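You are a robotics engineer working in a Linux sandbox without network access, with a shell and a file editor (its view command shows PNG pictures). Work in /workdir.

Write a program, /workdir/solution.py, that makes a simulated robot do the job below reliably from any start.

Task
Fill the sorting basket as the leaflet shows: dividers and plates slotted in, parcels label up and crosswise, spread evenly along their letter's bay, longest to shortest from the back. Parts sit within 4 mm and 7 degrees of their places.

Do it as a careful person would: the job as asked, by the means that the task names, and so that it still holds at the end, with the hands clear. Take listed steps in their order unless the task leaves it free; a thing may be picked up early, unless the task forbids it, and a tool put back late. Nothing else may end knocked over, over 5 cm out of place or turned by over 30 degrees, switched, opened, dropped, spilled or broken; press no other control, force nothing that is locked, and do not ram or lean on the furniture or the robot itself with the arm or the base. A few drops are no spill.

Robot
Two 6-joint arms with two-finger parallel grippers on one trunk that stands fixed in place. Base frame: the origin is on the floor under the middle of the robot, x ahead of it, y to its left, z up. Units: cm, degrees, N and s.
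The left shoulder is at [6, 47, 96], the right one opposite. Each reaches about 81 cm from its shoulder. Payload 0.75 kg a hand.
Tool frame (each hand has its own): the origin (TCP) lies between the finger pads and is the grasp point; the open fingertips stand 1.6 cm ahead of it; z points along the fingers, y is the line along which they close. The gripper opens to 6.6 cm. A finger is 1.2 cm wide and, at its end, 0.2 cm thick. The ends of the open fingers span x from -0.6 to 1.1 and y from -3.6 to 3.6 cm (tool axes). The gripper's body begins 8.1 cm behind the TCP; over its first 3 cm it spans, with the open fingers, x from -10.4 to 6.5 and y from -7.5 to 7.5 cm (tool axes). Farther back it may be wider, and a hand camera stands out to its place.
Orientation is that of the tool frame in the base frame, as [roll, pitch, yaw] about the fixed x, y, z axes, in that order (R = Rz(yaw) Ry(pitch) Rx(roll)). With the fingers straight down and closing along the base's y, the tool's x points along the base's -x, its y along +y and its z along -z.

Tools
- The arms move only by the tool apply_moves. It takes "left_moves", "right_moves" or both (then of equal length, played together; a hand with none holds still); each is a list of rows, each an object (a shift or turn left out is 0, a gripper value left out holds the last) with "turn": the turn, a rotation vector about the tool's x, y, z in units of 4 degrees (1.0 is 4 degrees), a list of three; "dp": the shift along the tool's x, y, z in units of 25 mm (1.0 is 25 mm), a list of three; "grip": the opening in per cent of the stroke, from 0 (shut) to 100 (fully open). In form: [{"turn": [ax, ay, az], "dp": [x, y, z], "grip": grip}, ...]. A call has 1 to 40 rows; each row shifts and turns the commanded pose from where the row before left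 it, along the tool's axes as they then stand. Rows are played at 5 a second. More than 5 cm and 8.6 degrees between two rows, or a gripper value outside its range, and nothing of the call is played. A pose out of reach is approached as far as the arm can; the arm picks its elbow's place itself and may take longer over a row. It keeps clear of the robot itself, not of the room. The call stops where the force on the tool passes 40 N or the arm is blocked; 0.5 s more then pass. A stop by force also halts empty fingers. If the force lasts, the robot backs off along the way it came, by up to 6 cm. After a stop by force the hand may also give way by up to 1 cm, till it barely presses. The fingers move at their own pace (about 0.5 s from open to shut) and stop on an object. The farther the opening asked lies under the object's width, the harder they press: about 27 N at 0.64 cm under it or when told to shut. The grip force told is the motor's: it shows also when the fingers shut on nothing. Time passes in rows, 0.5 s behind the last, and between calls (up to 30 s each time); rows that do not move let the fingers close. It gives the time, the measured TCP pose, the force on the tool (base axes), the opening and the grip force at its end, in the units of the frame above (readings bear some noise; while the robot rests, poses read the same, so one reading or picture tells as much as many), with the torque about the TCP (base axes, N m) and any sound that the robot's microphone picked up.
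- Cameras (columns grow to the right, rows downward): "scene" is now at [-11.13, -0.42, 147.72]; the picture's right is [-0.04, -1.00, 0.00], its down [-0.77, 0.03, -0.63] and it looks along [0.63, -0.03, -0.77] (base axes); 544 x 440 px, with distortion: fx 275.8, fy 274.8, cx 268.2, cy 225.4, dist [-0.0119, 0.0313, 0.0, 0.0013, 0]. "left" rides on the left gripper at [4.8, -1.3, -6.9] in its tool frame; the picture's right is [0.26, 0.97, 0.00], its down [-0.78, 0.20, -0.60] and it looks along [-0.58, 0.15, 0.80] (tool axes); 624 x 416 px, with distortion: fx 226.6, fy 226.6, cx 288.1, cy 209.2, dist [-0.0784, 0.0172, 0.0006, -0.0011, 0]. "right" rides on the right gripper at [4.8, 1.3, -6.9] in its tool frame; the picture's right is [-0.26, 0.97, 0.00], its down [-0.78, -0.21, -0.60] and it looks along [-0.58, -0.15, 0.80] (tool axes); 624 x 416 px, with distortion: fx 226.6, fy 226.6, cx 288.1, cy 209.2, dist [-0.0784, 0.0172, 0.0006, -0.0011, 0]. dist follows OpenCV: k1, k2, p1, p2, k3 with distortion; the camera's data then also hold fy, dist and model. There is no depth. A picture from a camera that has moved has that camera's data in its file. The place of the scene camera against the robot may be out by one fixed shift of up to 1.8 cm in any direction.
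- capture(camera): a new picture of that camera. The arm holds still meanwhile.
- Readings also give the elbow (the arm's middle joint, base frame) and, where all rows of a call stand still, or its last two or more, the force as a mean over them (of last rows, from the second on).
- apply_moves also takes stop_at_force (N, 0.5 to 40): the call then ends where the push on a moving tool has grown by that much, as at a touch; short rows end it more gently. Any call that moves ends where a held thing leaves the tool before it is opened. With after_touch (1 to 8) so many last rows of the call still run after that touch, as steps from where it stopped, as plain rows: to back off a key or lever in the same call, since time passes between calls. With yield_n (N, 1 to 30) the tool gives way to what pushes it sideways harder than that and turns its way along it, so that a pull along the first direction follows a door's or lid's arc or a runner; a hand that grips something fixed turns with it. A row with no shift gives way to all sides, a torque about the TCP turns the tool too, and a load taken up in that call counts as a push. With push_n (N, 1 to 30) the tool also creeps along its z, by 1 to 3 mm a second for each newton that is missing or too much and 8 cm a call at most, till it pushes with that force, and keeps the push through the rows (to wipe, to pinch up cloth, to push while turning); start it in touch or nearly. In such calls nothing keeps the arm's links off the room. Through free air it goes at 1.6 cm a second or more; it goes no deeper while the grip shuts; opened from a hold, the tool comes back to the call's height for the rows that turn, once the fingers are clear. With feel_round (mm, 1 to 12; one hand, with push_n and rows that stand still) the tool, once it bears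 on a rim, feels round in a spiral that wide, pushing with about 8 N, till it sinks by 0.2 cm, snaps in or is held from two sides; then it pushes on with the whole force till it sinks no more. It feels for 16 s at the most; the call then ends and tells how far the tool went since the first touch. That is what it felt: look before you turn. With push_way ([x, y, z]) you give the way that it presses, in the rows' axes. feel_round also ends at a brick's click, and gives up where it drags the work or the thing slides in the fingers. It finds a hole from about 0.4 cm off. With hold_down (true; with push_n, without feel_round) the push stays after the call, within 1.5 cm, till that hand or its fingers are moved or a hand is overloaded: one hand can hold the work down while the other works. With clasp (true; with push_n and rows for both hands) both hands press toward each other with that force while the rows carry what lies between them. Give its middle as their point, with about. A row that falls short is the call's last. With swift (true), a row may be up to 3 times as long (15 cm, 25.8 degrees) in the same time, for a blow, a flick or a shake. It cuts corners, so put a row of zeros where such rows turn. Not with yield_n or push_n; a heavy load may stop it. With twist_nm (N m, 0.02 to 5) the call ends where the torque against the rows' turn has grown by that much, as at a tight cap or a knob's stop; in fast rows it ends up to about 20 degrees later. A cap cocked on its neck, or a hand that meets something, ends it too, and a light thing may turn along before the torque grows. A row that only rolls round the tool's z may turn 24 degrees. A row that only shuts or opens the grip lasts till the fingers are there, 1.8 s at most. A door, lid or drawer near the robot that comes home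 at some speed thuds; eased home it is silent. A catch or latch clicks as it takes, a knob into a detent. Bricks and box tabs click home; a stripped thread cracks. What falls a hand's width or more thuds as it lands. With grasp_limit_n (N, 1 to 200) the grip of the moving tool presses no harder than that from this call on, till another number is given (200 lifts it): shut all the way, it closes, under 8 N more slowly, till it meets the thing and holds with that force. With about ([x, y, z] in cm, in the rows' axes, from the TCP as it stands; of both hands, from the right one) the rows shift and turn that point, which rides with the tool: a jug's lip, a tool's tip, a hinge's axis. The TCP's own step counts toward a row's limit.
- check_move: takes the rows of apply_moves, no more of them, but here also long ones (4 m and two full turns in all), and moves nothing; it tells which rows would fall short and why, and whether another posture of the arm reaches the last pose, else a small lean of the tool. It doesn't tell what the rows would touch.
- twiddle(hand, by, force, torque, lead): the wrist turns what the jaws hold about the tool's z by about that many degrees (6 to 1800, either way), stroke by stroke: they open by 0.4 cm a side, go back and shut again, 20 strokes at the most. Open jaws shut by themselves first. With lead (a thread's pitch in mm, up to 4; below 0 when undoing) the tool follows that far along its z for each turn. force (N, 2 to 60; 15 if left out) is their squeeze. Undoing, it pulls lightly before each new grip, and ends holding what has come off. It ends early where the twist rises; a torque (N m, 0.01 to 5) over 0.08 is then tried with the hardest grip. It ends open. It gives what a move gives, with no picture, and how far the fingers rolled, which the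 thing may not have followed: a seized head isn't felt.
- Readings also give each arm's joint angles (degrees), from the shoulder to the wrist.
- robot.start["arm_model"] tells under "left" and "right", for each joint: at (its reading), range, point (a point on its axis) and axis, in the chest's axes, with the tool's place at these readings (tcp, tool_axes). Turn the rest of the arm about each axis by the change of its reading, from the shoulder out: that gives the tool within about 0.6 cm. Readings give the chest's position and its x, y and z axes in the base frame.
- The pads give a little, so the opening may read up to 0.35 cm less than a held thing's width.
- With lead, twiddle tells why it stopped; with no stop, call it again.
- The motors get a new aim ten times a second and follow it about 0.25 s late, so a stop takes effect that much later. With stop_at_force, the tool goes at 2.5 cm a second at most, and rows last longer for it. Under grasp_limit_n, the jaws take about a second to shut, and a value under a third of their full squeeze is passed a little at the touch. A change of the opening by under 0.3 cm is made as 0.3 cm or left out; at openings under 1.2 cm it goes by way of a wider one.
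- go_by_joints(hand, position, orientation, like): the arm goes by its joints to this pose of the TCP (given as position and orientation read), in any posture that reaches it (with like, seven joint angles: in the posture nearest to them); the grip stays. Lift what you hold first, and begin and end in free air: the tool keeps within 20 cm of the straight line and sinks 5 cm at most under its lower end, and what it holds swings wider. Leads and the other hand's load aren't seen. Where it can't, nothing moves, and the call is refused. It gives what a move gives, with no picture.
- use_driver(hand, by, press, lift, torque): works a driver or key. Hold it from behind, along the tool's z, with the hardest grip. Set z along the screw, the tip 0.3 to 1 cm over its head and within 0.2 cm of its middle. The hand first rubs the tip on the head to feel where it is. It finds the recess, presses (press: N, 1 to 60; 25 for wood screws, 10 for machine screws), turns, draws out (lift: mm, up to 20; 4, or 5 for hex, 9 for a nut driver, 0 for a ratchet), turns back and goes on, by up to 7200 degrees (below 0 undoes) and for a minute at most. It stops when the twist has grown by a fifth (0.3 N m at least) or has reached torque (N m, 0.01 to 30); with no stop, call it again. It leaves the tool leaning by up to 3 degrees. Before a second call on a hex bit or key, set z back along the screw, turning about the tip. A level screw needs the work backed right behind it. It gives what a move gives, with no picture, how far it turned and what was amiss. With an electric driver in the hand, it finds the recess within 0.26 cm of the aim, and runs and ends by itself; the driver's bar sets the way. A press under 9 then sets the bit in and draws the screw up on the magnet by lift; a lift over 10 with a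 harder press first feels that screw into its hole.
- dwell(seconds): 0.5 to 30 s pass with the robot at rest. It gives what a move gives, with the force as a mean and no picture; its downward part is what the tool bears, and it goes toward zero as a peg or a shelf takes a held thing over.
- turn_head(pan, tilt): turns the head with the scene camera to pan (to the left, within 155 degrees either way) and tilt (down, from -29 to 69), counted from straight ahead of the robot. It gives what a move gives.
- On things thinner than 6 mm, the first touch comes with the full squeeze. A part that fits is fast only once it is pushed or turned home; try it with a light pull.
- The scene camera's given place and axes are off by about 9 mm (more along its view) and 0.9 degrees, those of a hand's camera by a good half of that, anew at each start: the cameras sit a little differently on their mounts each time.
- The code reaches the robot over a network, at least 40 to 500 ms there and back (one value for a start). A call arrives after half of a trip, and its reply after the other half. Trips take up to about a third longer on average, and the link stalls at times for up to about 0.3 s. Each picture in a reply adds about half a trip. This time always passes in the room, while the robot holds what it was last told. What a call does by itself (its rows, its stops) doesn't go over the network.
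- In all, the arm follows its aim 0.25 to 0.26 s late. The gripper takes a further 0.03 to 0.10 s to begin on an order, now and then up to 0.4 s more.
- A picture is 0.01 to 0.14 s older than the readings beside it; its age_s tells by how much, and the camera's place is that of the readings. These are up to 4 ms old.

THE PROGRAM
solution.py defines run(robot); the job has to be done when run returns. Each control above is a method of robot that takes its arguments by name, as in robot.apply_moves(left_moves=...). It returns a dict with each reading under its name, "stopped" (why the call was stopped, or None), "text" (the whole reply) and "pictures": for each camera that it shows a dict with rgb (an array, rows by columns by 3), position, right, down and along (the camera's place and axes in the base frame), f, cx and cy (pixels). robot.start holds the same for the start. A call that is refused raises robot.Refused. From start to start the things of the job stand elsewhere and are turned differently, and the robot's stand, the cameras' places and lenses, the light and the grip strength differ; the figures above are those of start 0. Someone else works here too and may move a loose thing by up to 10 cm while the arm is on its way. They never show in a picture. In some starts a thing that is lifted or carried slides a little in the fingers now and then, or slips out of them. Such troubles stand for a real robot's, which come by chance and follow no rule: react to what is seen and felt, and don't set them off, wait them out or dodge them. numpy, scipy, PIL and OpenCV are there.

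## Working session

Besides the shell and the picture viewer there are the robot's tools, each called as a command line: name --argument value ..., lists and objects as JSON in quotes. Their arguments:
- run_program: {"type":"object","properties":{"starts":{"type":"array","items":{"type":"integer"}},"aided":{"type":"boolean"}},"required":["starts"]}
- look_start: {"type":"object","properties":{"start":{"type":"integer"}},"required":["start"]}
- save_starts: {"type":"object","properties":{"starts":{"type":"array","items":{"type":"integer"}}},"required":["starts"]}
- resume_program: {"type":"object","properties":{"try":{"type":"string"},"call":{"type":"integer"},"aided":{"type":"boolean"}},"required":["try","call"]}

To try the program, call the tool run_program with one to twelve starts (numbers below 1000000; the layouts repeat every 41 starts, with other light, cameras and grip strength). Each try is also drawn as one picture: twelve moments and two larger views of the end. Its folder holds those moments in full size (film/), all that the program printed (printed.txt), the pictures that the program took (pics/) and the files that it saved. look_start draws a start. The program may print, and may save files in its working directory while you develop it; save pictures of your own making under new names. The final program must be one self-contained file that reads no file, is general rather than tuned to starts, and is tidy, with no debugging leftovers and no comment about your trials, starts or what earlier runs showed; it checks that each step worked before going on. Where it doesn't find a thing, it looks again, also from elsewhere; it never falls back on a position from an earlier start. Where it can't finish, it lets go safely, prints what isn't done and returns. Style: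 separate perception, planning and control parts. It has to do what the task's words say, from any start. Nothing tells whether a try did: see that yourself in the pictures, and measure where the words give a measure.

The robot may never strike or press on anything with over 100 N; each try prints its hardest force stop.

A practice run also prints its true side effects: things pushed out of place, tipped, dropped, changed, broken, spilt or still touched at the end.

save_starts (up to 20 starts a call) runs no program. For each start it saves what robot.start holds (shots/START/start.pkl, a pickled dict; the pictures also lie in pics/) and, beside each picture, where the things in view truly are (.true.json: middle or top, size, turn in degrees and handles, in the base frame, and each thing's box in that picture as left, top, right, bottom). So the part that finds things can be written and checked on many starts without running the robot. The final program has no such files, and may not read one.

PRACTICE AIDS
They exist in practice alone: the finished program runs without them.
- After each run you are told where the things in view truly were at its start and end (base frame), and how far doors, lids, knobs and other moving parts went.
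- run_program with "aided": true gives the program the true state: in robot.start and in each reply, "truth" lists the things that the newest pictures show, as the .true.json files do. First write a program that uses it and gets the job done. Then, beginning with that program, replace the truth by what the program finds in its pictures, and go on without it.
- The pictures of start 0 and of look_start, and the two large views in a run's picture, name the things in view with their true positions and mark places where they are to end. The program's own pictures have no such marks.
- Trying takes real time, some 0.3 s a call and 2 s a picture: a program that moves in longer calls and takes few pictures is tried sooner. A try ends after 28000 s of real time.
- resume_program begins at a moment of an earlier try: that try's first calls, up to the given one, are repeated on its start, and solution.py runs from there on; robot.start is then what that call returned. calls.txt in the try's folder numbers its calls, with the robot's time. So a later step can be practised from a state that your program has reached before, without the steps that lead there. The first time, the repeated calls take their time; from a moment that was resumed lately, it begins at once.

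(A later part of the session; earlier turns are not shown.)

```bash
cd /workdir; cat src/60_arm.py; cat src/62_rig.py
```

```text
# ======================================================================================================================
# Control: one arm
# ======================================================================================================================

class Slack:
    """Learns how far each joint rests from its command: it sags under weight and trails by its friction."""

    # For each joint: a constant part, a part for each kg cm of weight, the trail, and the trail for each kg cm.
    TYPICAL = np.array([(0, 0, 0.12, 0), (0, 0.0095, 0.1, 0.006), (0, 0.009, 0.4, 0), (0, 0.04, 0.2, 0),
                        (0, 0.03, 0.2, 0), (0, 0, 0.2, 0)])
    SPREAD = np.array([(0.05, 0, 0.1, 0), (0.2, 0.002, 0.2, 0.002), (0.2, 0.004, 0.2, 0.002), (0.1, 0.02, 0.1, 0.01),
                       (0.15, 0.02, 0.1, 0.01), (0.05, 0, 0.1, 0)])
    SCATTER = np.array([0.13, 0.2, 0.3, 0.2, 0.22, 0.22])

    def __init__(self, hand):
        self.hand = hand
        self.weights, self.doubt = self.TYPICAL.copy(), None
        self.distrust()

    def distrust(self):
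        """Makes it as quick to learn as at first."""
        self.doubt = np.array([np.diag(row ** 2) for row in self.SPREAD])

    def _terms(self, joints, direction):
        moment = gravity_moments(self.hand, joints)
        return np.stack([np.ones_like(moment), moment, -direction + 0 * moment, -direction * abs(moment)], axis=-1)

    def predict(self, joints, direction=0.0):
        """Reading minus command, for joints that move in these directions; 0 stands for a joint that stays."""
        return (self._terms(joints, direction) * self.weights).sum(axis=-1)

    def learn(self, joints, direction, seen):
        scatter = self.SCATTER.copy()
        scatter[1:3] *= max(72 / (joints[2] - 11), 1.0)  # shoulder and elbow land less surely in a stretched arm
        for joint, terms in enumerate(self._terms(joints, direction)):
            if direction[joint]:
                self.doubt[joint, 0, 0] += 0.02 ** 2
                spread = self.doubt[joint] @ terms
                gain = spread / (terms @ spread + scatter[joint] ** 2)
                self.weights[joint] += gain * np.clip(seen[joint] - terms @ self.weights[joint], -0.8, 0.8)
                self.doubt[joint] -= np.outer(gain, spread)


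def play(robot, commands, **options):
    """Plays joint commands as rows, given for one arm or for both."""
    rows = {arm.hand + "_moves": arm.rows(mine) for arm, mine in commands.items()}
    count = max(map(len, rows.values()))
    rows = {name: mine + [{"dp": [0, 0, 0]}] * (count - len(mine)) for name, mine in rows.items()}
    for first in range(0, count, 40):
        reply = robot.apply_moves(**{name: mine[first:first + 40] for name, mine in rows.items()}, **options)
        for arm, mine in commands.items():
            arm.read(reply)
            arm.command = arm.at_ease if reply["stopped"] else mine[-1]
        if reply["stopped"]:
            raise Trouble(f"a move was stopped: {reply['stopped']}")


class Arm:
    """Moves one arm to true tool poses, making up for its errors, sag and friction."""

    def __init__(self, robot, hand, calibration):
        self.robot, self.hand, self.calibration = robot, hand, calibration
        self.slack = Slack(hand)
        self.reading = self.opening = self.force = None
        self.read(robot.start)
        self.command = self.at_ease

    def read(self, reply):
        self.reading = solve_joints(self.hand, read_tool(reply, self.hand), np.inf)
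        self.opening, self.force = reply[self.hand + "_width"], np.linalg.norm(reply[self.hand + "_wrist_force"])

    @property
    def at_ease(self):
        """The command under which the arm stays where it is and presses on nothing."""
        return self.reading - self.slack.predict(self.reading)

    @property
    def model(self):
        return self.calibration.models[self.hand]

    @property
    def joints(self):
        return self.model.joints(self.reading)

    @property
    def tool(self):
        return self.model.tool(self.reading)

    def rows(self, commands):
        poses = tool_pose(self.hand, np.vstack([self.command, commands]))
        stops = [poses[0], *np.concatenate([blend(a, b, 4.9, 8.5) for a, b in zip(poses, poses[1:])])]
        steps = [to_vector(inverse(a) @ b) for a, b in zip(stops, stops[1:])]
        return [{"dp": (step[:3] / 2.5).tolist(), "turn": (step[3:] / 4).tolist()} for step in steps]

    def commands_under_load(self, motions):
        """Commands that take the tool along with these motions of the room, keeping the lead that a load needs."""
        path = solve_joints(self.hand, motions @ self.tool)
        if np.isnan(path).any():
            raise Trouble(f"the {self.hand} arm cannot reach there")
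        return self.command + self.model.reading(path) - self.reading

    def relax(self):
        play(self.robot, {self: [self.at_ease]})

    def follow(self, path, speed=4.0, free=True, **options):
        """Runs along a path of true joint angles at up to this many cm a row. In free air it learns its slack."""
        start = self.reading
        path = np.vstack([start, self.model.reading(np.atleast_2d(path))])
        reach = np.r_[0, np.cumsum(np.linalg.norm(np.diff(path, axis=0) * JOINT_LEVER, axis=1) + 1e-9)]
        easing = [speed / 2] if reach[-1] > speed else []
        steps = easing + [speed] * int(np.ceil(max(reach[-1] / speed - 1, 0))) + easing + [speed / 4]
        stations = np.cumsum(steps) / sum(steps) * reach[-1]
        aims = np.column_stack([np.interp(stations, reach, column) for column in path.T])
        direction, reached, directions = np.zeros(6), start, []
        for aim in aims:
            moves = (abs(aim - reached) > 0.1) | ((aim - reached) * direction > 0)
            direction, reached = np.where(moves, np.sign(aim - reached), direction), np.where(moves, aim, reached)
            directions.append(direction)
        play(self.robot, {self: aims - self.slack.predict(aims, np.array(directions))}, **options)
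        if free:
            if not alike(*tool_pose(self.hand, np.array([self.reading, aims[-1]])), 1.3 if self.force > 10 else 3.0, 7):
                self.relax()
                raise Trouble(f"something is in the way of the {self.hand} arm")
            last_stretch = aims[-1] - np.vstack([start, aims])[-4:][0]
            self.slack.learn(self.reading, direction * (last_stretch * direction > 0.7), self.reading - self.command)

    def through(self, poses, speed=2.0, **options):
        """Moves the tool through those of the poses that it can reach."""
        path = solve_joints(self.hand, np.asarray(poses))
        path = path[~np.isnan(path).any(axis=1)]
        if not len(path):
            raise Trouble(f"the {self.hand} arm cannot reach there")
        self.follow(path, speed, **options)

    def line(self, goal, speed=2.0, **options):
        self.through(blend(self.tool, goal), speed, **options)

    def sinks(self, poses, lag):
        """Takes the tool slowly down through poses. Tells whether it ends less than the lag over the last of them."""
        self.through([*blend(self.tool, poses[0]), *poses[1:]], 0.75, free=False)
        return (self.tool - poses[-1])[2, 3] < lag

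    def draw_up(self, height):
        """Raises the tool in steps so short that it cannot pull hard. Tells whether it got that high."""
        start = self.tool
        while (risen := (self.tool - start)[2, 3]) < height:
            self.line(shift(z=risen + 1.3) @ start, 0.9, free=False)
            if (self.tool - start)[2, 3] < risen + 0.4:
                self.relax()
                return False
        return True

    def settle(self, goal, tolerance, point=(0, 0, 0), tries=8, free=True):
        """Corrects the pose until a point of the tool is within the tolerances (x, y, z and the turns about them).

        Every command lands with some scatter, so only the joints that are worth it are moved.
        """
        def error(reading):
            tool = self.model.tool(reading)
            place = apply(goal, [point])[0] - apply(tool, [point])[0]
            return np.r_[place, to_vector(goal @ inverse(tool))[3:]] / tolerance

        choices = [np.array(choice, bool) for choice in itertools.product((0, 1), repeat=6)][1:]
        for _ in range(tries):
            wrong = error(self.reading)
            if max(np.hypot(*wrong[:2]), *abs(wrong[2:])) < 1:
                return
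            effect = np.column_stack([(wrong - error(self.reading + 0.1 * axis)) / 0.1 for axis in np.eye(6)])
            scatter = ((effect * Slack.SCATTER) ** 2).sum(axis=0)
            steps = np.zeros((len(choices), 6))
            for step, choice in zip(steps, choices):
                part = effect[:, choice]
                step[choice] = np.linalg.solve(part.T @ part + 0.1 * np.eye(choice.sum()), part.T @ wrong)
            step = steps[np.argmin(((steps @ effect.T - wrong) ** 2).sum(axis=1) + 0.5 * (steps != 0) @ scatter)]
            before, direction = self.reading, np.sign(step)
            play(self.robot, {self: [before + step - self.slack.predict(before, direction)]})
            if free:
                self.slack.learn(self.reading, direction, self.reading - self.command)

    def grip(self, opening, limit=200.0):
        """Opens or shuts the fingers, pressing with no more than the limit."""
        row = {"grip": float(np.clip(100 * opening / FULL_OPENING, 0, 100))}
        self.read(self.robot.apply_moves(**{self.hand + "_moves": [row]}, grasp_limit_n=limit))


# ======================================================================================================================
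# Control: both arms in the known world
# ======================================================================================================================

@dataclass
class Held:
    part: Part
    grip: np.ndarray  # the tool's pose in the part's frame
    width: float
    origin: np.ndarray  # the pose from which the part was taken

    def __post_init__(self):
        self.first_grip = self.grip

    @property
    def final_grip(self):
        """The grip once the part is in place: a slot swings a plate back a little between the fingers."""
        give = 0.0 if self.part.kind != "plate" else 10.0 if self.width > 1 else 3.0
        swing = to_vector(inverse(self.grip) @ self.first_grip)[4]
        return self.grip @ shift(*PAD) @ turn("y", np.clip(swing, -give, give)) @ shift(*-PAD)


class Rig:
    """Takes the hands where they are wanted, one at a time, with the other arm out of the way."""

    PARKING = {hand: solve_joints(hand, shift(31, 46 * SIDE[hand], 108) @ turn("y", 180)) for hand in HANDS}

    def __init__(self, robot):
        self.robot = robot
        self.calibration = Calibration(robot.start)
        self.arms = {hand: Arm(robot, hand, self.calibration) for hand in HANDS}
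        self.held = dict.fromkeys(HANDS)
        self.world = None

    def holder(self):
        return next((hand for hand in HANDS if self.held[hand]), None)

    def points(self, hand):
        """Points on the gripper and on what it holds, in the tool frame."""
        points, held = gripper_points(hand, self.arms[hand].opening), self.held[hand]
        return np.vstack([points, held_points(held.part, held.grip)]) if held else points

    def obstacles(self, hand):
        obstacles, rival = Obstacles(self.world), other(hand)
        arm, held = self.arms[rival], self.held[rival]
        if not self.parked(rival):
            to_tool = inverse(arm.tool)
            obstacles.airborne.append(lambda p: gripper_distance(rival, apply(to_tool, p), arm.opening, arm.opening))
            if held:
                half = held.part.size / 2
                obstacles.airborne.append(lambda p: box_distance(apply(held.grip @ to_tool, p), -half, half))
        return obstacles

    def parked(self, hand):
        return travel(self.arms[hand].joints, self.PARKING[hand]) < 9

    def speed(self, hand):
        return 3.0 if self.held[hand] else 4.5

    def route(self, hand, joints):
        arm = self.arms[hand]
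        arm.follow(plan_route(self.obstacles(hand), hand, arm.joints, joints, self.points(hand)), self.speed(hand))

    def park(self, *hands):
        for hand in sorted(hands, key=lambda hand: -self.arms[hand].tool[2, 3]):
            if not self.parked(hand):
                self.route(hand, self.PARKING[hand])

    def go(self, hand, tool):
        self.park(other(hand))
        self.route(hand, solve_joints(hand, tool))

    def open(self, hand, opening=FULL_OPENING):
        if abs(self.arms[hand].opening - opening) > 0.2:
            self.arms[hand].grip(opening)

    def viewpoints(self, hand, target, distances, lowest=0.0):
        obstacles = self.obstacles(hand) if self.held[other(hand)] else Obstacles(self.world)
        return find_viewpoints(obstacles, hand, self.arms[hand].model.mount, np.asarray(target, float), distances,
                               self.points(hand), lowest)

    def go_to_view(self, hand, viewpoints, costs):
        """Goes to the cheapest viewpoint to which the arm has a route. Tells whether there is one."""
        arm = self.arms[hand]
        for best in np.argsort(costs + 0.02 * travel(viewpoints.joints, arm.joints))[:min(np.isfinite(costs).sum(), 4)]:
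            if not self.held[other(hand)]:
                self.park(other(hand))
            try:
                route = plan_route(self.obstacles(hand), hand, arm.joints, viewpoints.joints[best], self.points(hand))
            except Trouble:
                continue
            arm.follow(route, self.speed(hand))
            return True
        return False
```

```bash
cd /workdir && sed -n 1,30p src/52_grips.py; sed -n 60,121p src/52_grips.py; sed -n 148,186p src/52_grips.py; sed -n 210,400p src/52_grips.py
```

```text
# ======================================================================================================================
# Planning: grips, handovers and the way of a part to its place
# ======================================================================================================================

LEAST_CLEARANCE = 0.24


@dataclass
class Grips:
    """Ways to hold a part: the tool's poses in the part's frame, and what each costs."""
    poses: np.ndarray
    widths: np.ndarray
    costs: np.ndarray

    @staticmethod
    def only(pose, width):
        return Grips(pose[None], np.array([width]), np.zeros(1))

    def __getitem__(self, index):
        return Grips(self.poses[index], self.widths[index], self.costs[index])

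    def charged(self, costs):
        return Grips(self.poses, self.widths, self.costs + costs)

    def possible(self, most=None):
        """The numbers of the cheapest grips that can be used."""
        return np.argsort(self.costs)[:np.isfinite(self.costs).sum()][:most]


@functools.cache


@dataclass
class Reach:
    """How a hand takes a part from a resting pose, or leaves it there."""
    hand: str
    pose: np.ndarray
    grip: np.ndarray
    width: float
    tool: np.ndarray
    opening: float
    lift: float


def way_up(tool, lift, load=None):
    """Tool poses that lead up from a grip and a little toward the robot. Fingers without a load first draw back."""
    rise = np.linspace(0, lift, 7)[:, None]
    straight = {"parcel": 2.0, "plate": 4.0, "divider": 8.0}[load.kind] if load else 3.0
    back = np.minimum(rise, 0.0 if load else 3.0)
    poses = np.repeat(tool[..., None, :, :], len(rise), axis=-3)
    poses[..., :3, 3] += (rise - back) * [0, 0, 1] - back * poses[..., :3, 2] - (rise - straight).clip(0) * [0.17, 0, 0]
    return poses


class Access:
    """The cheapest way for a hand to use each grip for leaving a part at one resting pose.

    Where the hand has no room to stand square to a parcel, it tips about the parcel's length.
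    """

    TIPS, TIP_COST = (0, 7, -7, 13, -13, 19, -19, 25, -25, 30, -30), 0.12
    GAPS = ((1.0, 0.0), (0.45, 0.8))  # between the open fingers and the part, each with its cost
    LEEWAY = 0.0  # how near the parcel itself may come to other things beyond the usual

    def __init__(self, obstacles, hand, part, pose, grips):
        self.obstacles, self.hand, self.part, self.pose, self.grips = obstacles, hand, part, pose, grips
        self.height = abs(pose[2, :3]) @ part.size
        ring = pose[:3, 3] + np.column_stack(grid((-4, 0, 4), (-4, 0, 4), (0,)))
        top = obstacles.at(np.vstack([ring, apply(pose, box_corners(part.size / 2))]))[:, -1].max()
        self.lift = np.clip(top + 2.0 - (pose[2, 3] - self.height / 2), 6.0, 13.0)
        self.costs = np.full(len(grips.costs), np.inf)
        self.tools, self.openings = pose @ grips.poses, grips.widths.copy()
        usable = (abs(self.tools[:, 2, 1]) < 0.6) & (self.tools[:, 2, 2] < -0.25) & np.isfinite(grips.costs)
        tips = self.TIPS if part.kind == "parcel" else (0,)
        for tip, (gap, gap_cost) in itertools.product(tips, self.GAPS):
            least = self.TIP_COST * abs(tip) + gap_cost
            numbers = np.nonzero(usable & (self.costs > least + 0.3))[0]
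            for batch in np.array_split(numbers, len(numbers) // 120 + 1):
                self._improve(batch, tip, gap, least)

    def _tipped(self, index, tip, rise):
        """The tools, raised and then tipped about the part's middle."""
        tools = self.pose @ self.grips.poses[index]
        middle = shift(*self.pose[:3, 3]) @ turn("z", np.degrees(np.arctan2(tools[:, 1, 1], tools[:, 0, 1])))
        return middle @ turn("y", tip) @ shift(z=rise) @ inverse(middle) @ tools

    def _tools(self, index, tip):
        """A tipped parcel is set on its edge. It sinks back between the opening fingers, and so stays in the middle."""
        sine, cosine = abs(np.sin(np.radians(tip))), np.cos(np.radians(tip))
        rise = (self.grips.widths[index] / 2 - 0.35) * sine - (self.height / 2 - 0.35) * (1 - cosine)
        return self._tipped(index, tip, rise / cosine)

        self.openings[index[good]] = openings[good]

    def charged(self):
        return self.grips.charged(self.costs)

    def reach(self, number):
        return Reach(self.hand, self.pose, self.grips.poses[number], self.grips.widths[number], self.tools[number],
                     self.openings[number], self.lift)


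class PickAccess(Access):
    """The ways for a hand to take a part up. A parcel may lie against other things."""

    TIPS, TIP_COST, LEEWAY = (0, 7, -7), 0.6, 0.6
    RISE = 0.0  # how far over their grip tipped fingers take hold, if the parcel is high enough

    def _tools(self, index, tip):
        """A parcel stays level between tipped fingers, so both must reach its sides. Else there is no tool pose."""
        tools, widths = self._tipped(index, tip, 0.0), self.grips.widths[index]
        if not tip:
            return tools
        ends = tools @ shift(PAD[0], np.outer((1, -1), widths / 2), FINGERTIP)
        heights = ends[..., 2, 3] - (self.pose[2, 3] - self.height / 2)
        rise = np.minimum(self.height - 0.62 - heights.max(axis=0), self.RISE)
        rise[heights.min(axis=0) + rise < 0.3] = np.nan
        return self._tipped(index, tip, rise / np.cos(np.radians(tip)))


class DragAccess(PickAccess):
    """The ways for a hand to take hold of a parcel, drag it to a target near by, and leave it there."""

    TIPS, TIP_COST, RISE = (0, 7, -7, 10, -10, 13, -13, 16, -16, 19, -19, 25, -25), 0.2, 0.4
    GAPS = Access.GAPS + ((0.15, 3.5),)

    def __init__(self, obstacles, hand, part, pose, target):
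        self.drag = blend(pose, target, 1.0, 12.0) @ inverse(pose)
        grips = grips_of(part)
        super().__init__(obstacles, hand, part, pose, grips[abs(grips.poses[:, 2, 1]) < 0.5])

HANDOVER_GAP, HANDOVER_BACK = 0.7, 7.0


def hands_apart(giver, given, taken):
    """How far apart two hands stay while one closes in on a part and the other lets go of it."""
    distance = np.inf
    for hand, mine, theirs in ((giver, given, taken), (other(giver), taken, given)):
        points = gripper_points(other(hand), np.minimum(theirs.widths + HANDOVER_GAP, FULL_OPENING))[:, ::2]
        for back in (0.0, 2.5):
            near = apply(inverse(mine.poses) @ theirs.poses @ shift(z=-back), points)
            widths = mine.widths[:, None]
            distance = np.minimum(distance, gripper_distance(hand, near, widths, widths + 2 * HANDOVER_GAP).min(axis=1))
    return distance


def meeting_pose(obstacles, world, part, giver, given, taken):
    """A pose of the part over the basket at which both hands reach their grips, with its cost."""
    x, y, z, yaw, pitch, roll = grid((-7, 0), (-6, 0, 6), (101, 107), range(0, 360, 30), (-60, -30, 0, 30, 60),
                                     range(0, 360, 30))
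    poses = shift(min(world.basket[0, 3], 44) + x, y, z) @ turn("z", yaw) @ turn("y", pitch) @ turn("x", roll)
    tools = {giver: poses @ given, other(giver): poses @ taken}
    ways = {hand: tools[hand][:, None] @ shift(z=[0, -HANDOVER_BACK]) for hand in HANDS}
    joints = {hand: solve_joints(hand, ways[hand]) for hand in HANDS}
    costs = 0.04 * (z - 101) + 0.01 * abs(y) + sum(joint_cost(joints[hand]) for hand in HANDS)
    for hand in HANDS:
        costs = costs + 0.004 * np.nan_to_num(abs(joints[hand][:, 0, [3, 5]]).sum(axis=1))
        costs[tools[hand][:, 1, 2] * SIDE[hand] > -0.35] = np.inf
    for best in np.argsort(costs)[:min(np.isfinite(costs).sum(), 60)]:
        points = [apply(ways[hand][best], gripper_points(hand, FULL_OPENING)).reshape(-1, 3) for hand in HANDS]
        if obstacles.clearance(np.vstack(points + [apply(poses[best], box_corners(part.size / 2))])) > 2.9:
            return poses[best], costs[best]
    return None, np.inf


@dataclass(order=True)
class Plan:
    cost: float = np.inf
    number: int = 0  # of the grip that it begins with
    step: object = field(default=None, compare=False)  # what to do next with the part in the hand


class Planner:
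    """Finds how a part gets to its place: at once, through the other hand, or by way of a rest and a new grip."""

    HANDOVER_COST, REST_COST = 5.0, 6.0

    def __init__(self, world, part, target):
        self.world, self.part, self.target = world, part, target
        self.obstacles = Obstacles(world, without=part)
        self.grips = grips_of(part)
        self.arrival = functools.cache(lambda hand: self._access(hand, target, self.grips))

    def _access(self, hand, pose, grips):
        return Access(self.obstacles, hand, self.part, pose, grips)

    def _picks(self, hand, pose, grips):
        return PickAccess(self.obstacles, hand, self.part, pose, grips)

    def _leave(self, hand, held, pose, extra=0.0):
        access = self._access(hand, pose, held)
        costs = access.charged().costs + extra
        best = np.argmin(costs)
        return Plan(costs[best], best, access.reach(best))

    def _pass(self, hand, held, wanted, extra=0.0):
        """The best handover from one of the held grips to one of the wanted ones."""
        first, second = grid(held.possible(250), wanted.possible(250))
        given, taken = held.poses[first], wanted.poses[second]
        apart = np.linalg.norm(apply(given, [PAD]) - apply(taken, [PAD]), axis=-1)[:, 0]
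        crossed = abs((given[:, :3, 1] * taken[:, :3, 1]).sum(axis=1)) < 0.5
        wrists = np.linalg.norm(apply(given, [(0, 0, -10)]) - apply(taken, [(0, 0, -10)]), axis=-1)[:, 0]
        costs = np.where((crossed | (apart > 1.6)) & (wrists > 14), held.costs[first] + wanted.costs[second], np.inf)
        order = np.argsort(costs)[:np.isfinite(costs).sum()][:4000]
        plan, tried = Plan(), 0
        for batch in np.array_split(order, len(order) // 300 + 1):
            if not len(batch) or costs[batch[0]] + self.HANDOVER_COST + extra + 1.0 > plan.cost:
                break
            room = hands_apart(hand, held[first[batch]], wanted[second[batch]])
            totals = np.where(room > 0.45, costs[batch] + 4.0 * (1.3 - room).clip(0) ** 2, np.inf)
            for k in np.argsort(totals)[:min(np.isfinite(totals).sum(), 3)]:
                total, pair = totals[k] + self.HANDOVER_COST + extra, batch[k]
                if total + 1.0 < plan.cost and tried < 12:
                    tried += 1
                    pose, cost = meeting_pose(self.obstacles, self.world, self.part, hand, given[pair], taken[pair])
                    if total + cost < plan.cost:
                        step = Handover(other(hand), pose, taken[pair], wanted.widths[second[pair]])
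                        plan = Plan(total + cost, first[pair], step)
        return plan

    def _rests(self, hands, lie=np.eye(4)):
        """Free places for the part that these hands may well reach, the roomiest and handiest first."""
        world, part = self.world, self.part
        if part.kind != "parcel":
            slots = [world.target(each) for each in PARTS if each.kind == part.kind and each is not part]
            return list(filter(world.is_vacant, slots))
        half = abs(lie[:3, :3]) @ part.size / 2
        frames = [world.basket @ shift(x, y) for x in (-4, 0, 4) for y in BAY_Y.values()]
        frames += [world.board @ shift(x, y) for x in range(-12, 13, 3) for y in range(-39, 40, 3) if abs(y) > 25]
        poses = (np.array(frames)[:, None] @ flat_pose(0, 0, half[2], np.arange(0, 360, 90))).reshape(-1, 4, 4)
        outline = box_edges(-half - [0.2, 1.5, 0], half + [0.2, 1.5, 0], 0.6)
        points = apply(poses, outline[outline[:, 2] < 0.01 - half[2]])
        room = ((self.obstacles.at(points) < points[..., 2:] + 0.1).all(axis=1) * Obstacles.MARGINS).max(axis=1)
        spans = np.array([np.linalg.norm(poses[:, :3, 3] - SHOULDER[hand], axis=1) for hand in hands])
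        costs = (0.004 * (spans - 45) ** 2).sum(axis=0) - 0.5 * room
        usable = (room > 0) & (spans.max(axis=0) < 72) & (np.linalg.norm((poses - self.target)[:, :3, 3], axis=1) > 1)
        return list(poses[usable][np.argsort(costs[usable])] @ lie)

    def _relays(self, putter, most):
        """Rests from which a hand can bring the part straight to its place, each with what that costs."""
        for finisher in HANDS:
            arrival = self.arrival(finisher).charged()
            grips = arrival[arrival.possible(60)]
            onward = ((pose, self._picks(finisher, pose, grips).charged().costs.min())
                      for pose in (self._rests({putter, finisher})[:80] if len(grips.costs) else ()))
            yield from itertools.islice((relay for relay in onward if np.isfinite(relay[1])), most)

    def _at_once(self, hand, held):
        return self._leave(hand, held, self.target)

    def _by_pass(self, hand, held):
        return self._pass(hand, held, self.arrival(other(hand)).charged())

    def _by_rest(self, hand, held):
        numbers = held.possible(150)
        plan = min((self._leave(hand, held[numbers], pose, self.REST_COST + onward)
                    for pose, onward in self._relays(hand, 16)), default=Plan())
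        return Plan(plan.cost, numbers[plan.number], plan.step)

    def _by_pass_and_rest(self, hand, held):
        plan, putter = Plan(), other(hand)
        for pose, onward in self._relays(putter, 6):
            if self.REST_COST + onward + self.HANDOVER_COST + 3.0 < plan.cost:
                wanted = self._access(putter, pose, self.grips).charged()
                plan = min(plan, self._pass(hand, held, wanted, self.REST_COST + onward))
        return plan

    def _by_rest_and_more(self, hand, held):
        plan = Plan()
        for pose in self._rests({hand})[:4]:
            option = self._leave(hand, held, pose, self.REST_COST)
            if option.cost < plan.cost:
                holds = {each: self._picks(each, pose, self.grips).charged() for each in HANDS}
                plan = min(plan, Plan(option.cost + self._best(holds, 3)[1].cost, option.number, option.step))
        return plan

    def _best(self, holds, depth=5):
        """The best of the hands that can hold the part, with its plan. A longer way is tried only if it may pay."""
        ways = ((0.0, self._at_once), (10.0, self._by_pass), (18.0, self._by_rest), (26.0, self._by_pass_and_rest),
                (60.0, self._by_rest_and_more))
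        best_hand, best = None, Plan()
        for (worth_it, way), (hand, held) in itertools.product(ways[:depth], holds.items()):
            if len(held.possible()) and best.cost > worth_it + held.costs.min():
                plan = way(hand, held)
                if plan.cost < best.cost:
                    best_hand, best = hand, plan
        return best_hand, best

    def drag_from(self, pose):
        """How to drag a parcel that lies near its place, or None."""
        if self.part.kind != "parcel" or pose[2, 2] < 0.99 or not alike(pose, self.target, 3.5, 40.0):
            return None
        accesses = [DragAccess(self.obstacles, hand, self.part, pose, self.target) for hand in HANDS]
        best = min(accesses, key=lambda access: access.charged().costs.min())
        return next(map(best.reach, best.charged().possible(1)), None)

    def from_rest(self, pose, either_way=True):
        """How to take the part up, and what its whole way costs; that is infinite if there is no way."""
        picks = {hand: self._picks(hand, pose, self.grips) for hand in HANDS}
        hand, plan = self._best({hand: access.charged() for hand, access in picks.items()})
        if plan.cost > 30 and self.part.kind != "parcel" and either_way:
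            turned = self.from_rest(pose @ FLIPS[1], either_way=False)
            if turned[1] < plan.cost:
                return turned
        return hand and picks[hand].reach(plan.number), plan.cost

    def from_hand(self, hand, grip, width):
        """What to do with the part that a hand holds: a Reach, a Handover, or None if there is no way."""
        return self._best({hand: Grips.only(grip, width)})[1].step

    def set_down(self, hand, grip, width, origin):
        """Any way to be rid of the held part: back to its origin, or to a free place, on any of its faces."""
        lies = [turn("x", angle) for angle in (0, 180, 90, -90)] if self.part.kind == "parcel" else [np.eye(4)]
        origins = [origin] if self.part.kind == "parcel" or origin[2, 2] > 0.99 else []
        for pose in origins + [pose for lie in lies for pose in self._rests({hand}, lie)[:24]]:
            plan = self._leave(hand, Grips.only(grip, width), pose)
            if np.isfinite(plan.cost):
                return plan.step
        raise Trouble(f"no place to set the {self.part.name} down")
```

```bash
cd /workdir && sed -n 1,35p src/54_basket_plans.py; sed -n 80,125p src/54_basket_plans.py; cat src/50_routes.py; cat src/35_world.py
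```

```text
# ======================================================================================================================
# Planning: sliding the basket within reach, and feeling for a slot
# ======================================================================================================================

RIM_BACK = 6.0  # how far from the rim a hand waits
# How far the basket may come toward the robot, over the board's edge, and still stand firm while a part is put in.
FARTHEST_SLIDE = {"divider": 15.0, "plate": 17.0, "parcel": 15.0}


def can_slide(world, goal):
    """Whether the basket gets to the goal without meeting anything on the board."""
    points = np.vstack([apply(pose, box_edges(-half, half, 1.0)) for pose, half in world.boxes() + world.stands
                        if not world.in_basket(pose)])
    local = apply(inverse(blend(world.basket, goal)), points)
    return not (abs(local[..., :2]) < FLOOR_HALF + 1.0 + 0.2 * (local[..., 2:]).clip(0)).all(axis=-1).any()


def working_places(world, kind="parcel"):
    """Places to which the basket may be slid to bring it within reach, the usual one first."""
    x, y = world.home[:2, 3]
    usual = np.array([np.clip(40 - x, -13, 0), np.clip(-3 - y, -2, 2)])
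    shifts = np.column_stack(grid(np.clip(usual[0] + [0, -2, -4, 5], -FARTHEST_SLIDE[kind], 0), range(-4, 5, 2)))
    shifts = np.vstack([usual, np.unique(shifts, axis=0)])
    return [place for place in world.home @ shift(*shifts.T) if can_slide(world, place)]


def best_working_place(world, part):
    """The basket's place at which a part is most easily brought into it, with the cost of that."""
    best = np.inf, world.basket
    for place in working_places(world, part.kind):
        trial = world.with_basket(place)
        planner, pose = Planner(trial, part, trial.target(part)), trial.poses[part]
        cost = 0.0 if planner.drag_from(pose) else planner.from_rest(pose)[1]
        best = min(best, (cost + 0.3 * difference(place, world.basket)[0], place), key=lambda option: option[0])
    return best

    @staticmethod
    def best(obstacles, hand, slot, held):
        """The entry with a good tilt for which the hand has reach and room."""
        def cost(entry):
            tools = entry.tools(slot, held)
            room = obstacles.clearance(apply(tools, gripper_points(hand, held.width))).min()
            lever = abs((tools[0] @ shift(*PAD) - slot @ entry.leads[0])[:3, 3] @ slot[:3, 0])
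            tightness = 20 * max(0.6 - room, 0) ** 2 if room > LEAST_CLEARANCE else np.inf
            return joint_cost(solve_joints(hand, tools)) + tightness + 0.5 * lever - 0.4 * abs(entry.tilt)

        tilts = (0, 16, -16, 12, -12) if held.part.kind == "plate" else (0,)
        return min((Entry(held.part, tilt) for tilt in tilts), key=cost)


class SlotSearch:
    """Where a slot may truly lie, given the places at which a part did not go in. All in the slot's frame."""

    CATCH, SCATTER = 0.13, 0.17

    def __init__(self, part, tilted):
        self.ends = np.array([(-0.45, 0, 0), (0.45, 0, 0)]) * part.size * (not tilted)
        self.counts = np.array([part.kind == "plate" and not tilted, 1, 0])  # which errors keep the part out
        across, more = grid(*[np.arange(-0.6, 0.61, 0.05)] * 2)
        if part.kind == "plate":
            self.offsets = shift(more * self.counts[0], across)
        else:
            self.offsets = flat_pose(0, across, 0, np.degrees(more / self.ends[1, 0]))
        self.chances = (1 + (across ** 2 + more ** 2) / 0.3 ** 2) ** -2.5

    def _nearness(self, offset, width):
        gaps = (apply(self.offsets, self.ends) - apply(offset, self.ends)[..., None, :, :]) * self.counts
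        return np.exp(-0.5 * (gaps ** 2).sum(axis=-1).max(axis=-1) / width ** 2)

    def failed_at(self, lead):
        self.chances *= 1 - 0.85 * self._nearness(lead, self.CATCH)

    def best_guess(self):
        """The likeliest pose of the slot."""
        return self.offsets[np.argmax(self._nearness(self.offsets, self.SCATTER) @ self.chances)]


# ======================================================================================================================
# Planning: obstacles, routes and viewpoints
# ======================================================================================================================

class Obstacles(Relief):
    """Tells how far points are from touching anything. It knows the greatest height within each of its margins."""

    MARGINS = np.array([0.0, 0.25, 0.5, 0.75, 1.0, 1.5, 2.25, 3.0], np.float32)
    GROUND_GRACE = 0.4  # the hand may come this much nearer to the ground than to other things

    def __init__(self, world, without=None):
        super().__init__(world, without, world.stands, self.GROUND_GRACE)
        self.heights = np.stack([self._widened(margin) for margin in self.MARGINS], axis=-1)
        self.airborne = []  # functions that give the distance of points from something in the air

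    def _widened(self, margin):
        steps = np.arange(-margin, margin + 0.01, self.CELL)
        return cv2.dilate(self.heights, (np.hypot(*np.meshgrid(steps, steps)) < margin + 0.05).astype(np.uint8))

    def clearance(self, points):
        """The least clearance of each set of points."""
        gaps = points[..., 2:].astype(np.float32) - self.at(points)
        least = np.minimum(gaps.min(axis=-2), self.MARGINS).max(axis=-1)
        return np.min([least] + [distance(points).min(axis=-1) for distance in self.airborne], axis=0)


def plan_route(obstacles, hand, start, goal, points, margin=2.9):
    """Joint angles that take these points of the tool frame from the start to the goal, over all obstacles."""
    ends = obstacles.clearance(apply(tool_pose(hand, np.array([start, goal])), points))
    best, best_lack = None, np.inf
    raisings = [np.array([0, -by, bend * by, 0, -(bend - 1) * by, 0]) for by in (5, 10, 17, 26) for bend in (0, 0.6)]
    choices = itertools.product([np.zeros(6)] + raisings, repeat=2)
    for first, last in sorted(choices, key=lambda pair: -pair[0][1] - pair[1][1]):
        corners = np.array([start, *np.clip([start + first, goal + last], JOINT_LOW - 4, JOINT_HIGH + 4), goal])
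        along = np.r_[0, np.cumsum(np.linalg.norm(np.diff(corners, axis=0) * JOINT_LEVER, axis=1) + 1e-6)]
        stations = np.linspace(0, along[-1], int(along[-1] / 1.2) + 2)
        path = np.column_stack([np.interp(stations, along, column) for column in corners.T])
        wanted = np.minimum(ends[0] + 0.25 * (stations - 2).clip(0), ends[1] + 0.25 * (stations[::-1] - 2).clip(0))
        clearance = obstacles.clearance(apply(tool_pose(hand, path), points))
        lack = (np.minimum(wanted, margin) - clearance).max() + 10 * (clearance.min() < min(0.2, *ends))
        if lack < best_lack:
            best, best_lack = corners[1:], lack
        if lack < 0.3:
            break
    if best_lack > 2.0:
        raise Trouble(f"no free route for the {hand} arm")
    return best


@dataclass
class Viewpoints:
    joints: np.ndarray
    tilt: np.ndarray
    distance: np.ndarray
    sight: np.ndarray  # the direction from the camera to what it looks at


def find_viewpoints(obstacles, hand, mount, target, distances, points, lowest=0.0):
    """Postures from which the hand's camera has a free look at a target, past its own fingers."""
    tilt, azimuth, roll, distance = grid((0, 13, 26, 39, 52), range(0, 360, 30), range(0, 360, 30), distances)
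    sights = shift(*target) @ turn("z", azimuth) @ turn("y", 180 - tilt) @ turn("z", roll) @ shift(z=-distance)
    tools = sights @ inverse(shift(*mount[:3, 3]) @ turn("y", -14) @ turn("x", -5 * SIDE[hand]))
    joints = solve_joints(hand, tools)
    usable = np.nonzero((joint_room(joints) > 4) & ((tilt > 0) | (azimuth == 0)))[0]
    room = apply(tools[usable], points)
    rays = target - np.linspace(2.5, 20, 24)[:, None] * sights[usable, None, :3, 2]
    usable = usable[(obstacles.clearance(room) > 2.2) & (room[..., 2].min(axis=1, initial=np.inf) > lowest)
                    & (obstacles.clearance(rays) > 0.2)]
    return Viewpoints(joints[usable], tilt[usable], distance[usable], sights[usable, :3, 2])


def travel(joints, start):
    return np.linalg.norm((joints - start) * JOINT_LEVER, axis=-1)


class World:
    """What is known of the room: where the basket stands and where each part lies."""

    def __init__(self, basket):
        self.home = self.basket = basket
        self.poses = {}  # of the parts that are at rest
        self.last_seen = {}  # the points at which parts went missing
        self.stands = []  # each as a pose and half its size

    @property
    def board(self):
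        return self.home @ shift(-BASKET_ON_BOARD, 0, BOARD_TOP - BASKET_FLOOR)

    def target(self, part):
        return self.basket @ part.place

    def in_basket(self, pose):
        return (abs((inverse(self.basket) @ pose)[:2, 3]) < RIM_HALF).all()

    def move_basket(self, basket):
        """The basket has moved with all that is in it."""
        for part, pose in self.poses.items():
            if self.in_basket(pose):
                self.poses[part] = basket @ inverse(self.basket) @ pose
        self.basket = basket

    def forget(self, part):
        self.last_seen[part] = self.poses.pop(part)[:3, 3]

    def settle(self, part, pose):
        """Enters a measured pose. A slot holds a divider or a plate more exactly than pictures can tell."""
        slots = [self.target(each) for each in PARTS if each.kind == part.kind != "parcel"]
        self.poses[part] = next((slot for slot in slots if alike(turned_like(pose, slot), slot, 0.45, 5.0)), pose)

    def add_stands(self):
        self.stands = [stand for part, pose in self.poses.items() if is_upright(part, pose)
                       for stand in stands_of(part, pose)]

    def sort_dividers(self):
        """The dividers are alike, so the one that lies farther to the left is taken for the left one."""
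        poses = [self.poses.pop(part) for part in DIVIDERS if part in self.poses]
        self.poses.update(zip(DIVIDERS, sorted(poses, key=lambda pose: -pose[1, 3])))

    def with_basket(self, basket):
        """The world as it would be with the basket at another place."""
        world = copy.copy(self)
        world.poses = dict(self.poses)
        world.move_basket(basket)
        return world

    @staticmethod
    def _local(frame, places):
        return np.moveaxis((places[..., :2] - frame[:2, 3]) @ frame[:2, :2], -1, 0)

    def ground(self, places):
        """The height of the table, the board or the basket's floor at these places."""
        height = np.full(places.shape[:-1], TABLE_TOP)
        for frame, half in ((self.board, BOARD_HALF), (self.basket, FLOOR_HALF)):
            x, y = self._local(frame, places)
            height = np.where((abs(x) < half[0]) & (abs(y) < half[1]), frame[2, 3], height)
        return height

    def on_table(self, places):
        x, y = self._local(self.board, places)
        return (x > TABLE_FRONT) & (abs(y) < TABLE_SIDE) & ((x < LEAFLET_FOOT) | (y < LEAFLET_SIDE))

    def fixtures(self, places):
        """The height of the basket's walls, the leaflet and the robot's own stand, and 0 elsewhere."""
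        wall = np.nan_to_num(basket_height(*self._local(self.basket, places)))
        x, y = self._local(self.board, places)
        leaflet = np.minimum(TABLE_TOP + (x - LEAFLET_FOOT) * LEAFLET_SLOPE, LEAFLET_TOP)
        shoulder = np.hypot(places[..., 0] - SHOULDER["left"][0], abs(places[..., 1]) - SHOULDER["left"][1])
        return np.max([(wall > 0) * (BASKET_FLOOR + wall), (x > LEAFLET_FOOT) * (y > LEAFLET_SIDE) * leaflet,
                       (places[..., 0] < PLATFORM_FRONT) * PLATFORM_TOP, (shoulder < 11) * 104.0], axis=0)

    def is_free(self, point, without=()):
        return all(box_distance(apply(inverse(pose), [point]), -part.size / 2, part.size / 2) > 0.5
                   for part, pose in self.poses.items() if part not in without)

    def is_vacant(self, slot):
        return all(difference(slot, taken)[0] > 2 for taken in self.poses.values())

    def in_place(self, part, length, angle):
        return part in self.poses and alike(self.poses[part], self.target(part), length, angle)

    def boxes(self, without=None):
        """The board's lip and the parts at rest, each as a pose and half its size."""
        lip = (self.board @ shift(BOARD_HALF[0] - LIP_HALF[0], 0, LIP_HALF[2]), LIP_HALF)
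        return [lip] + [(pose, part.size / 2) for part, pose in self.poses.items() if part is not without]


class Relief:
    """The room as a map of heights."""

    CELL, CORNER, CELLS = 0.25, np.array([5.0, -72.0]), np.array([400, 576])

    def __init__(self, world, without=None, more_boxes=(), sink_ground=0.0):
        places = self.CORNER + self.CELL * (np.moveaxis(np.indices(self.CELLS), 0, -1) + 0.5)
        self.heights = np.maximum(world.ground(places) - sink_ground, world.fixtures(places)).astype(np.float32)
        for pose, half in [*world.boxes(without), *more_boxes]:
            corners = apply(pose, box_corners(half))
            cells = (corners[:, 1::-1] - self.CORNER[::-1]) / self.CELL - 0.5
            top = cv2.fillConvexPoly(np.zeros_like(self.heights), cv2.convexHull(np.round(8 * cells).astype(np.int32)),
                                     float(corners[:, 2].max()), shift=3)
            self.heights = np.maximum(self.heights, top)

    def at(self, points):
        cells = np.clip(((points[..., :2] - self.CORNER) / self.CELL).astype(int), 0, self.CELLS - 1)
        return self.heights[cells[..., 0], cells[..., 1]]
```

```bash
cd /workdir && awk '$1+0>=326 && $1+0<=337 {p=1} $1+0>337 && $1 ~ /^[0-9]+$/ {p=0} p' runs/028_start51/trace.txt | cut -c1-230; echo ....; awk '$1+0>=385 && $1+0<=404 && $1 ~ /^[0-9]+$/ {p=1} $1+0>404 && $1 ~ /^[0-9]+$/ {p=0} p' runs/028_start51/trace.txt | grep -v "^[0-9]" | cut -c1-200
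```

```text
327 793.9 confirm plate B {'right_moves': 1, 'grasp_limit_n': 200.0} ["right joints allow a turn about the tool's z of: [60.0, -280.0]"]
328 795.6 confirm plate B {'right_moves': 4} ["right joints allow a turn about the tool's z of: [50.0, -290.0]"]
    right cmd [ 30.5  49.8  76.7 -99.5  29.4 117.1] read-cmd [ 0.2  0.4  1.2  0.5 -0.2 -0.4] lag [-0.06 -0.04  0.71] F [-2.9 -0.9  1.5] J [30.7, 50.1, 0.0, 77.8, -98.9, 29.2, 116.6]
329 798.0 confirm plate B {'right_moves': 8} ["right joints allow a turn about the tool's z of: [60.0, -280.0]"]
    right cmd [ 29.1  55.5  67.8 -93.7  27.7 109.9] read-cmd [ 0.3  0.4  1.1  0.8  0.5 -0.4] lag [-0.04 -0.06  0.9 ] F [-3.3 -1.9  0.8] J [29.4, 55.9, 0.0, 68.9, -92.8, 28.3, 109.3]
330 799.2 confirm plate B {'right_moves': 1} ["right joints allow a turn about the tool's z of: [60.0, -280.0]"]
    right cmd [ 29.2  54.5  68.3 -93.5  27.6 109.4] read-cmd [ 0.2  1.4  0.6  0.7  0.4 -0.3] lag [ 0.01 -0.2  -0.01] F [ 0.2 -0.1 -0.9] J [29.4, 56.0, 0.0, 68.8, -92.8, 28.0, 109.1]
331 801.0 confirm plate B {'right_moves': 1, 'grasp_limit_n': 200.0} ["right joints allow a turn about the tool's z of: [60.0, -280.0]"]
332 802.9 confirm plate B {'right_moves': 5} ["right joints allow a turn about the tool's z of: [70.0, -280.0]"]
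    right cmd [ 29.3  52.   69.1 -90.8  28.1 106.7] read-cmd [ 0.3  3.1  0.5 -0.3  0.1  1.7] lag [-0.29 -0.13 -1.86] F [ 12.1   6.3 -10.8] J [29.6, 55.1, 0.0, 69.6, -91.0, 28.2, 108.2]
333 804.1 confirm plate B {'right_moves': 1} ["right joints allow a turn about the tool's z of: [60.0, -280.0]"]
    right cmd [ 29.4  53.7  68.9 -91.4  28.4 108.3] read-cmd [ 0.2  1.3  0.9 -1.  -0.   1.4] lag [-0.02  0.01  0.04] F [ 7.3  2.3 -1.9] J [29.6, 55.0, 0.0, 69.8, -92.0, 28.4, 109.4]
334 805.4 confirm plate B {'right_moves': 1, 'grasp_limit_n': 200.0} ["right joints allow a turn about the tool's z of: [60.0, -280.0]"]
335 808.3 confirm plate B {'right_moves': 9} ["right joints allow a turn about the tool's z of: [60.0, -280.0]"]
    right cmd [ 31.5  42.8  80.1 -91.6  30.4 109.9] read-cmd [-0.1  2.   0.9 -1.5 -0.3  1.7] lag [ 0.05 -0.29 -0.71] F [ 4.3  1.3 -3.1] J [31.4, 44.9, 0.0, 80.9, -92.7, 30.2, 111.2]
336 809.5 confirm plate B {'right_moves': 1, 'grasp_limit_n': 200.0} ["right joints allow a turn about the tool's z of: [60.0, -280.0]"]
....
    right cmd [  30.7   49.2   78.1 -101.3   29.1  119.1] read-cmd [0.3 0.2 1.4 0.1 0.3 0.3] lag [-0.06  0.    0.86] F [-2.6 -1.   2.2] J [31.0, 49.4, 0.0, 79.4, -101.0, 29.3, 119.1]
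    right cmd [ 29.3  54.9  69.4 -95.5  27.6 111.9] read-cmd [0.2 0.3 1.2 0.1 0.2 0.1] lag [0.07 0.09 0.92] F [-2.3 -0.8  1.3] J [29.5, 55.2, 0.0, 70.5, -95.2, 27.8, 111.8]
    right cmd [ 29.3  51.4  70.5 -92.5  27.5 108.4] read-cmd [ 0.2  2.3  0.6 -0.2  0.1  0.6] lag [-0.11 -0.03 -0.98] F [ 3.7  1.4 -3.2] J [29.5, 53.7, 0.0, 71.1, -92.7, 27.6, 108.8]
    right cmd [ 29.3  50.   70.4 -90.1  27.5 105.8] read-cmd [0.2 2.1 0.7 0.1 0.2 0.2] lag [-0.11 -0.05 -0.87] F [ 3.1  1.9 -1.9] J [29.5, 52.1, 0.0, 71.1, -90.0, 27.6, 105.9]
    right cmd [ 29.7  45.5  72.1 -83.1  28.3  98.2] read-cmd [-0.1  2.2  0.5 -0.4 -0.2  0.8] lag [ 0.14 -0.21 -0.84] F [ 4.2  2.6 -2.5] J [29.7, 47.7, 0.0, 72.7, -83.5, 28.1, 99.0]
    right cmd [ 58.   57.   30.2 -56.4  66.8  72.8] read-cmd [-0.2  0.8  0.5  0.4  0.1 -0.1] lag [ 0.34 -0.26  0.93] F [-4.1 -6.6 -0.2] J [57.8, 57.7, 0.0, 31.0, -56.0, 66.8, 72.7]
    right cmd [ 57.3  58.2  35.5 -59.7  62.6  78.7] read-cmd [ 0.1  0.8 -0.3  0.8  0.5 -0.1] lag [0.15 0.1  1.4 ] F [0.2 0.  1.6] J [57.4, 59.0, 0.0, 35.3, -59.0, 63.0, 78.6]
    right cmd [ 57.8  57.6  34.3 -59.3  63.7  77.9] read-cmd [-0.2  1.6  0.2  0.5  0.3  0.2] lag [ 0.32 -0.17  0.26] F [1.4 2.3 0.7] J [57.6, 59.1, 0.0, 34.7, -58.8, 63.8, 78.1]
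    left cmd [22.9 25.9 95.7 87.1 42.5 14.5] read-cmd [-0.2  0.8  0.6 -0.7 -0.   0.1] lag [-0.06  0.12  0.6 ] F [-2.   1.6  1.1] J [22.7, 26.7, 0.0, 96.2, 86.2, 42.6, 14.7]
    right cmd [ 55.3  46.3  54.8 -64.8  48.2 101. ] read-cmd [ 0.3  2.7 -0.5  1.1  0.7 -0.5] lag [ 0.01  0.28 -0.82] F [ 4.1  4.3 -0.7] J [55.6, 49.0, 0.0, 54.2, -63.6, 48.9, 100.4]
    right cmd [ 56.4  46.   55.9 -65.7  49.3 102.8] read-cmd [-0.1  2.4  0.1  0.9 -0.2 -0.2] lag [ 0.27  0.1  -0.72] F [ 4.3  5.2 -1.7] J [56.3, 48.4, 0.0, 56.1, -64.8, 49.1, 102.6]
    right cmd [ 56.2  47.   55.2 -64.4  49.5 101.7] read-cmd [ 0.2  1.3  0.8 -0.   0.1  0.5] lag [0.05 0.07 0.25] F [-1.7 -2.4 -0.2] J [56.3, 48.4, 0.0, 55.8, -64.2, 49.7, 102.0]
    right cmd [ 56.2  48.2  55.1 -64.8  49.4 102. ] read-cmd [0.1 0.3 0.8 0.4 0.3 0.4] lag [0.05 0.04 1.23] F [-1.4 -1.4  0.3] J [56.3, 48.6, 0.0, 55.7, -64.3, 49.7, 102.2]
    right cmd [ 56.2  48.6  56.4 -66.5  48.3 104. ] read-cmd [ 0.1  0.4  0.3  0.5  0.3 -0.2] lag [0.13 0.16 1.45] F [0.2 0.3 1.1] J [56.3, 49.1, 0.0, 56.5, -65.8, 48.7, 103.6]
    right cmd [ 56.2  49.   56.8 -67.3  48.  105.1] read-cmd [ 0.1  0.5 -0.   0.8  0.5 -0.5] lag [0.2  0.14 1.52] F [-0.6  0.2  1.3] J [56.3, 49.6, 0.0, 56.7, -66.4, 48.5, 104.5]
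    right cmd [ 58.3  58.1  38.7 -61.2  62.   82.6] read-cmd [-0.2  0.7  0.1  0.3  0.2 -0.9] lag [ 0.39 -0.05  1.3 ] F [-2.6 -5.8 -0.3] J [58.2, 58.9, 0.0, 38.7, -60.7, 62.3, 81.6]
```

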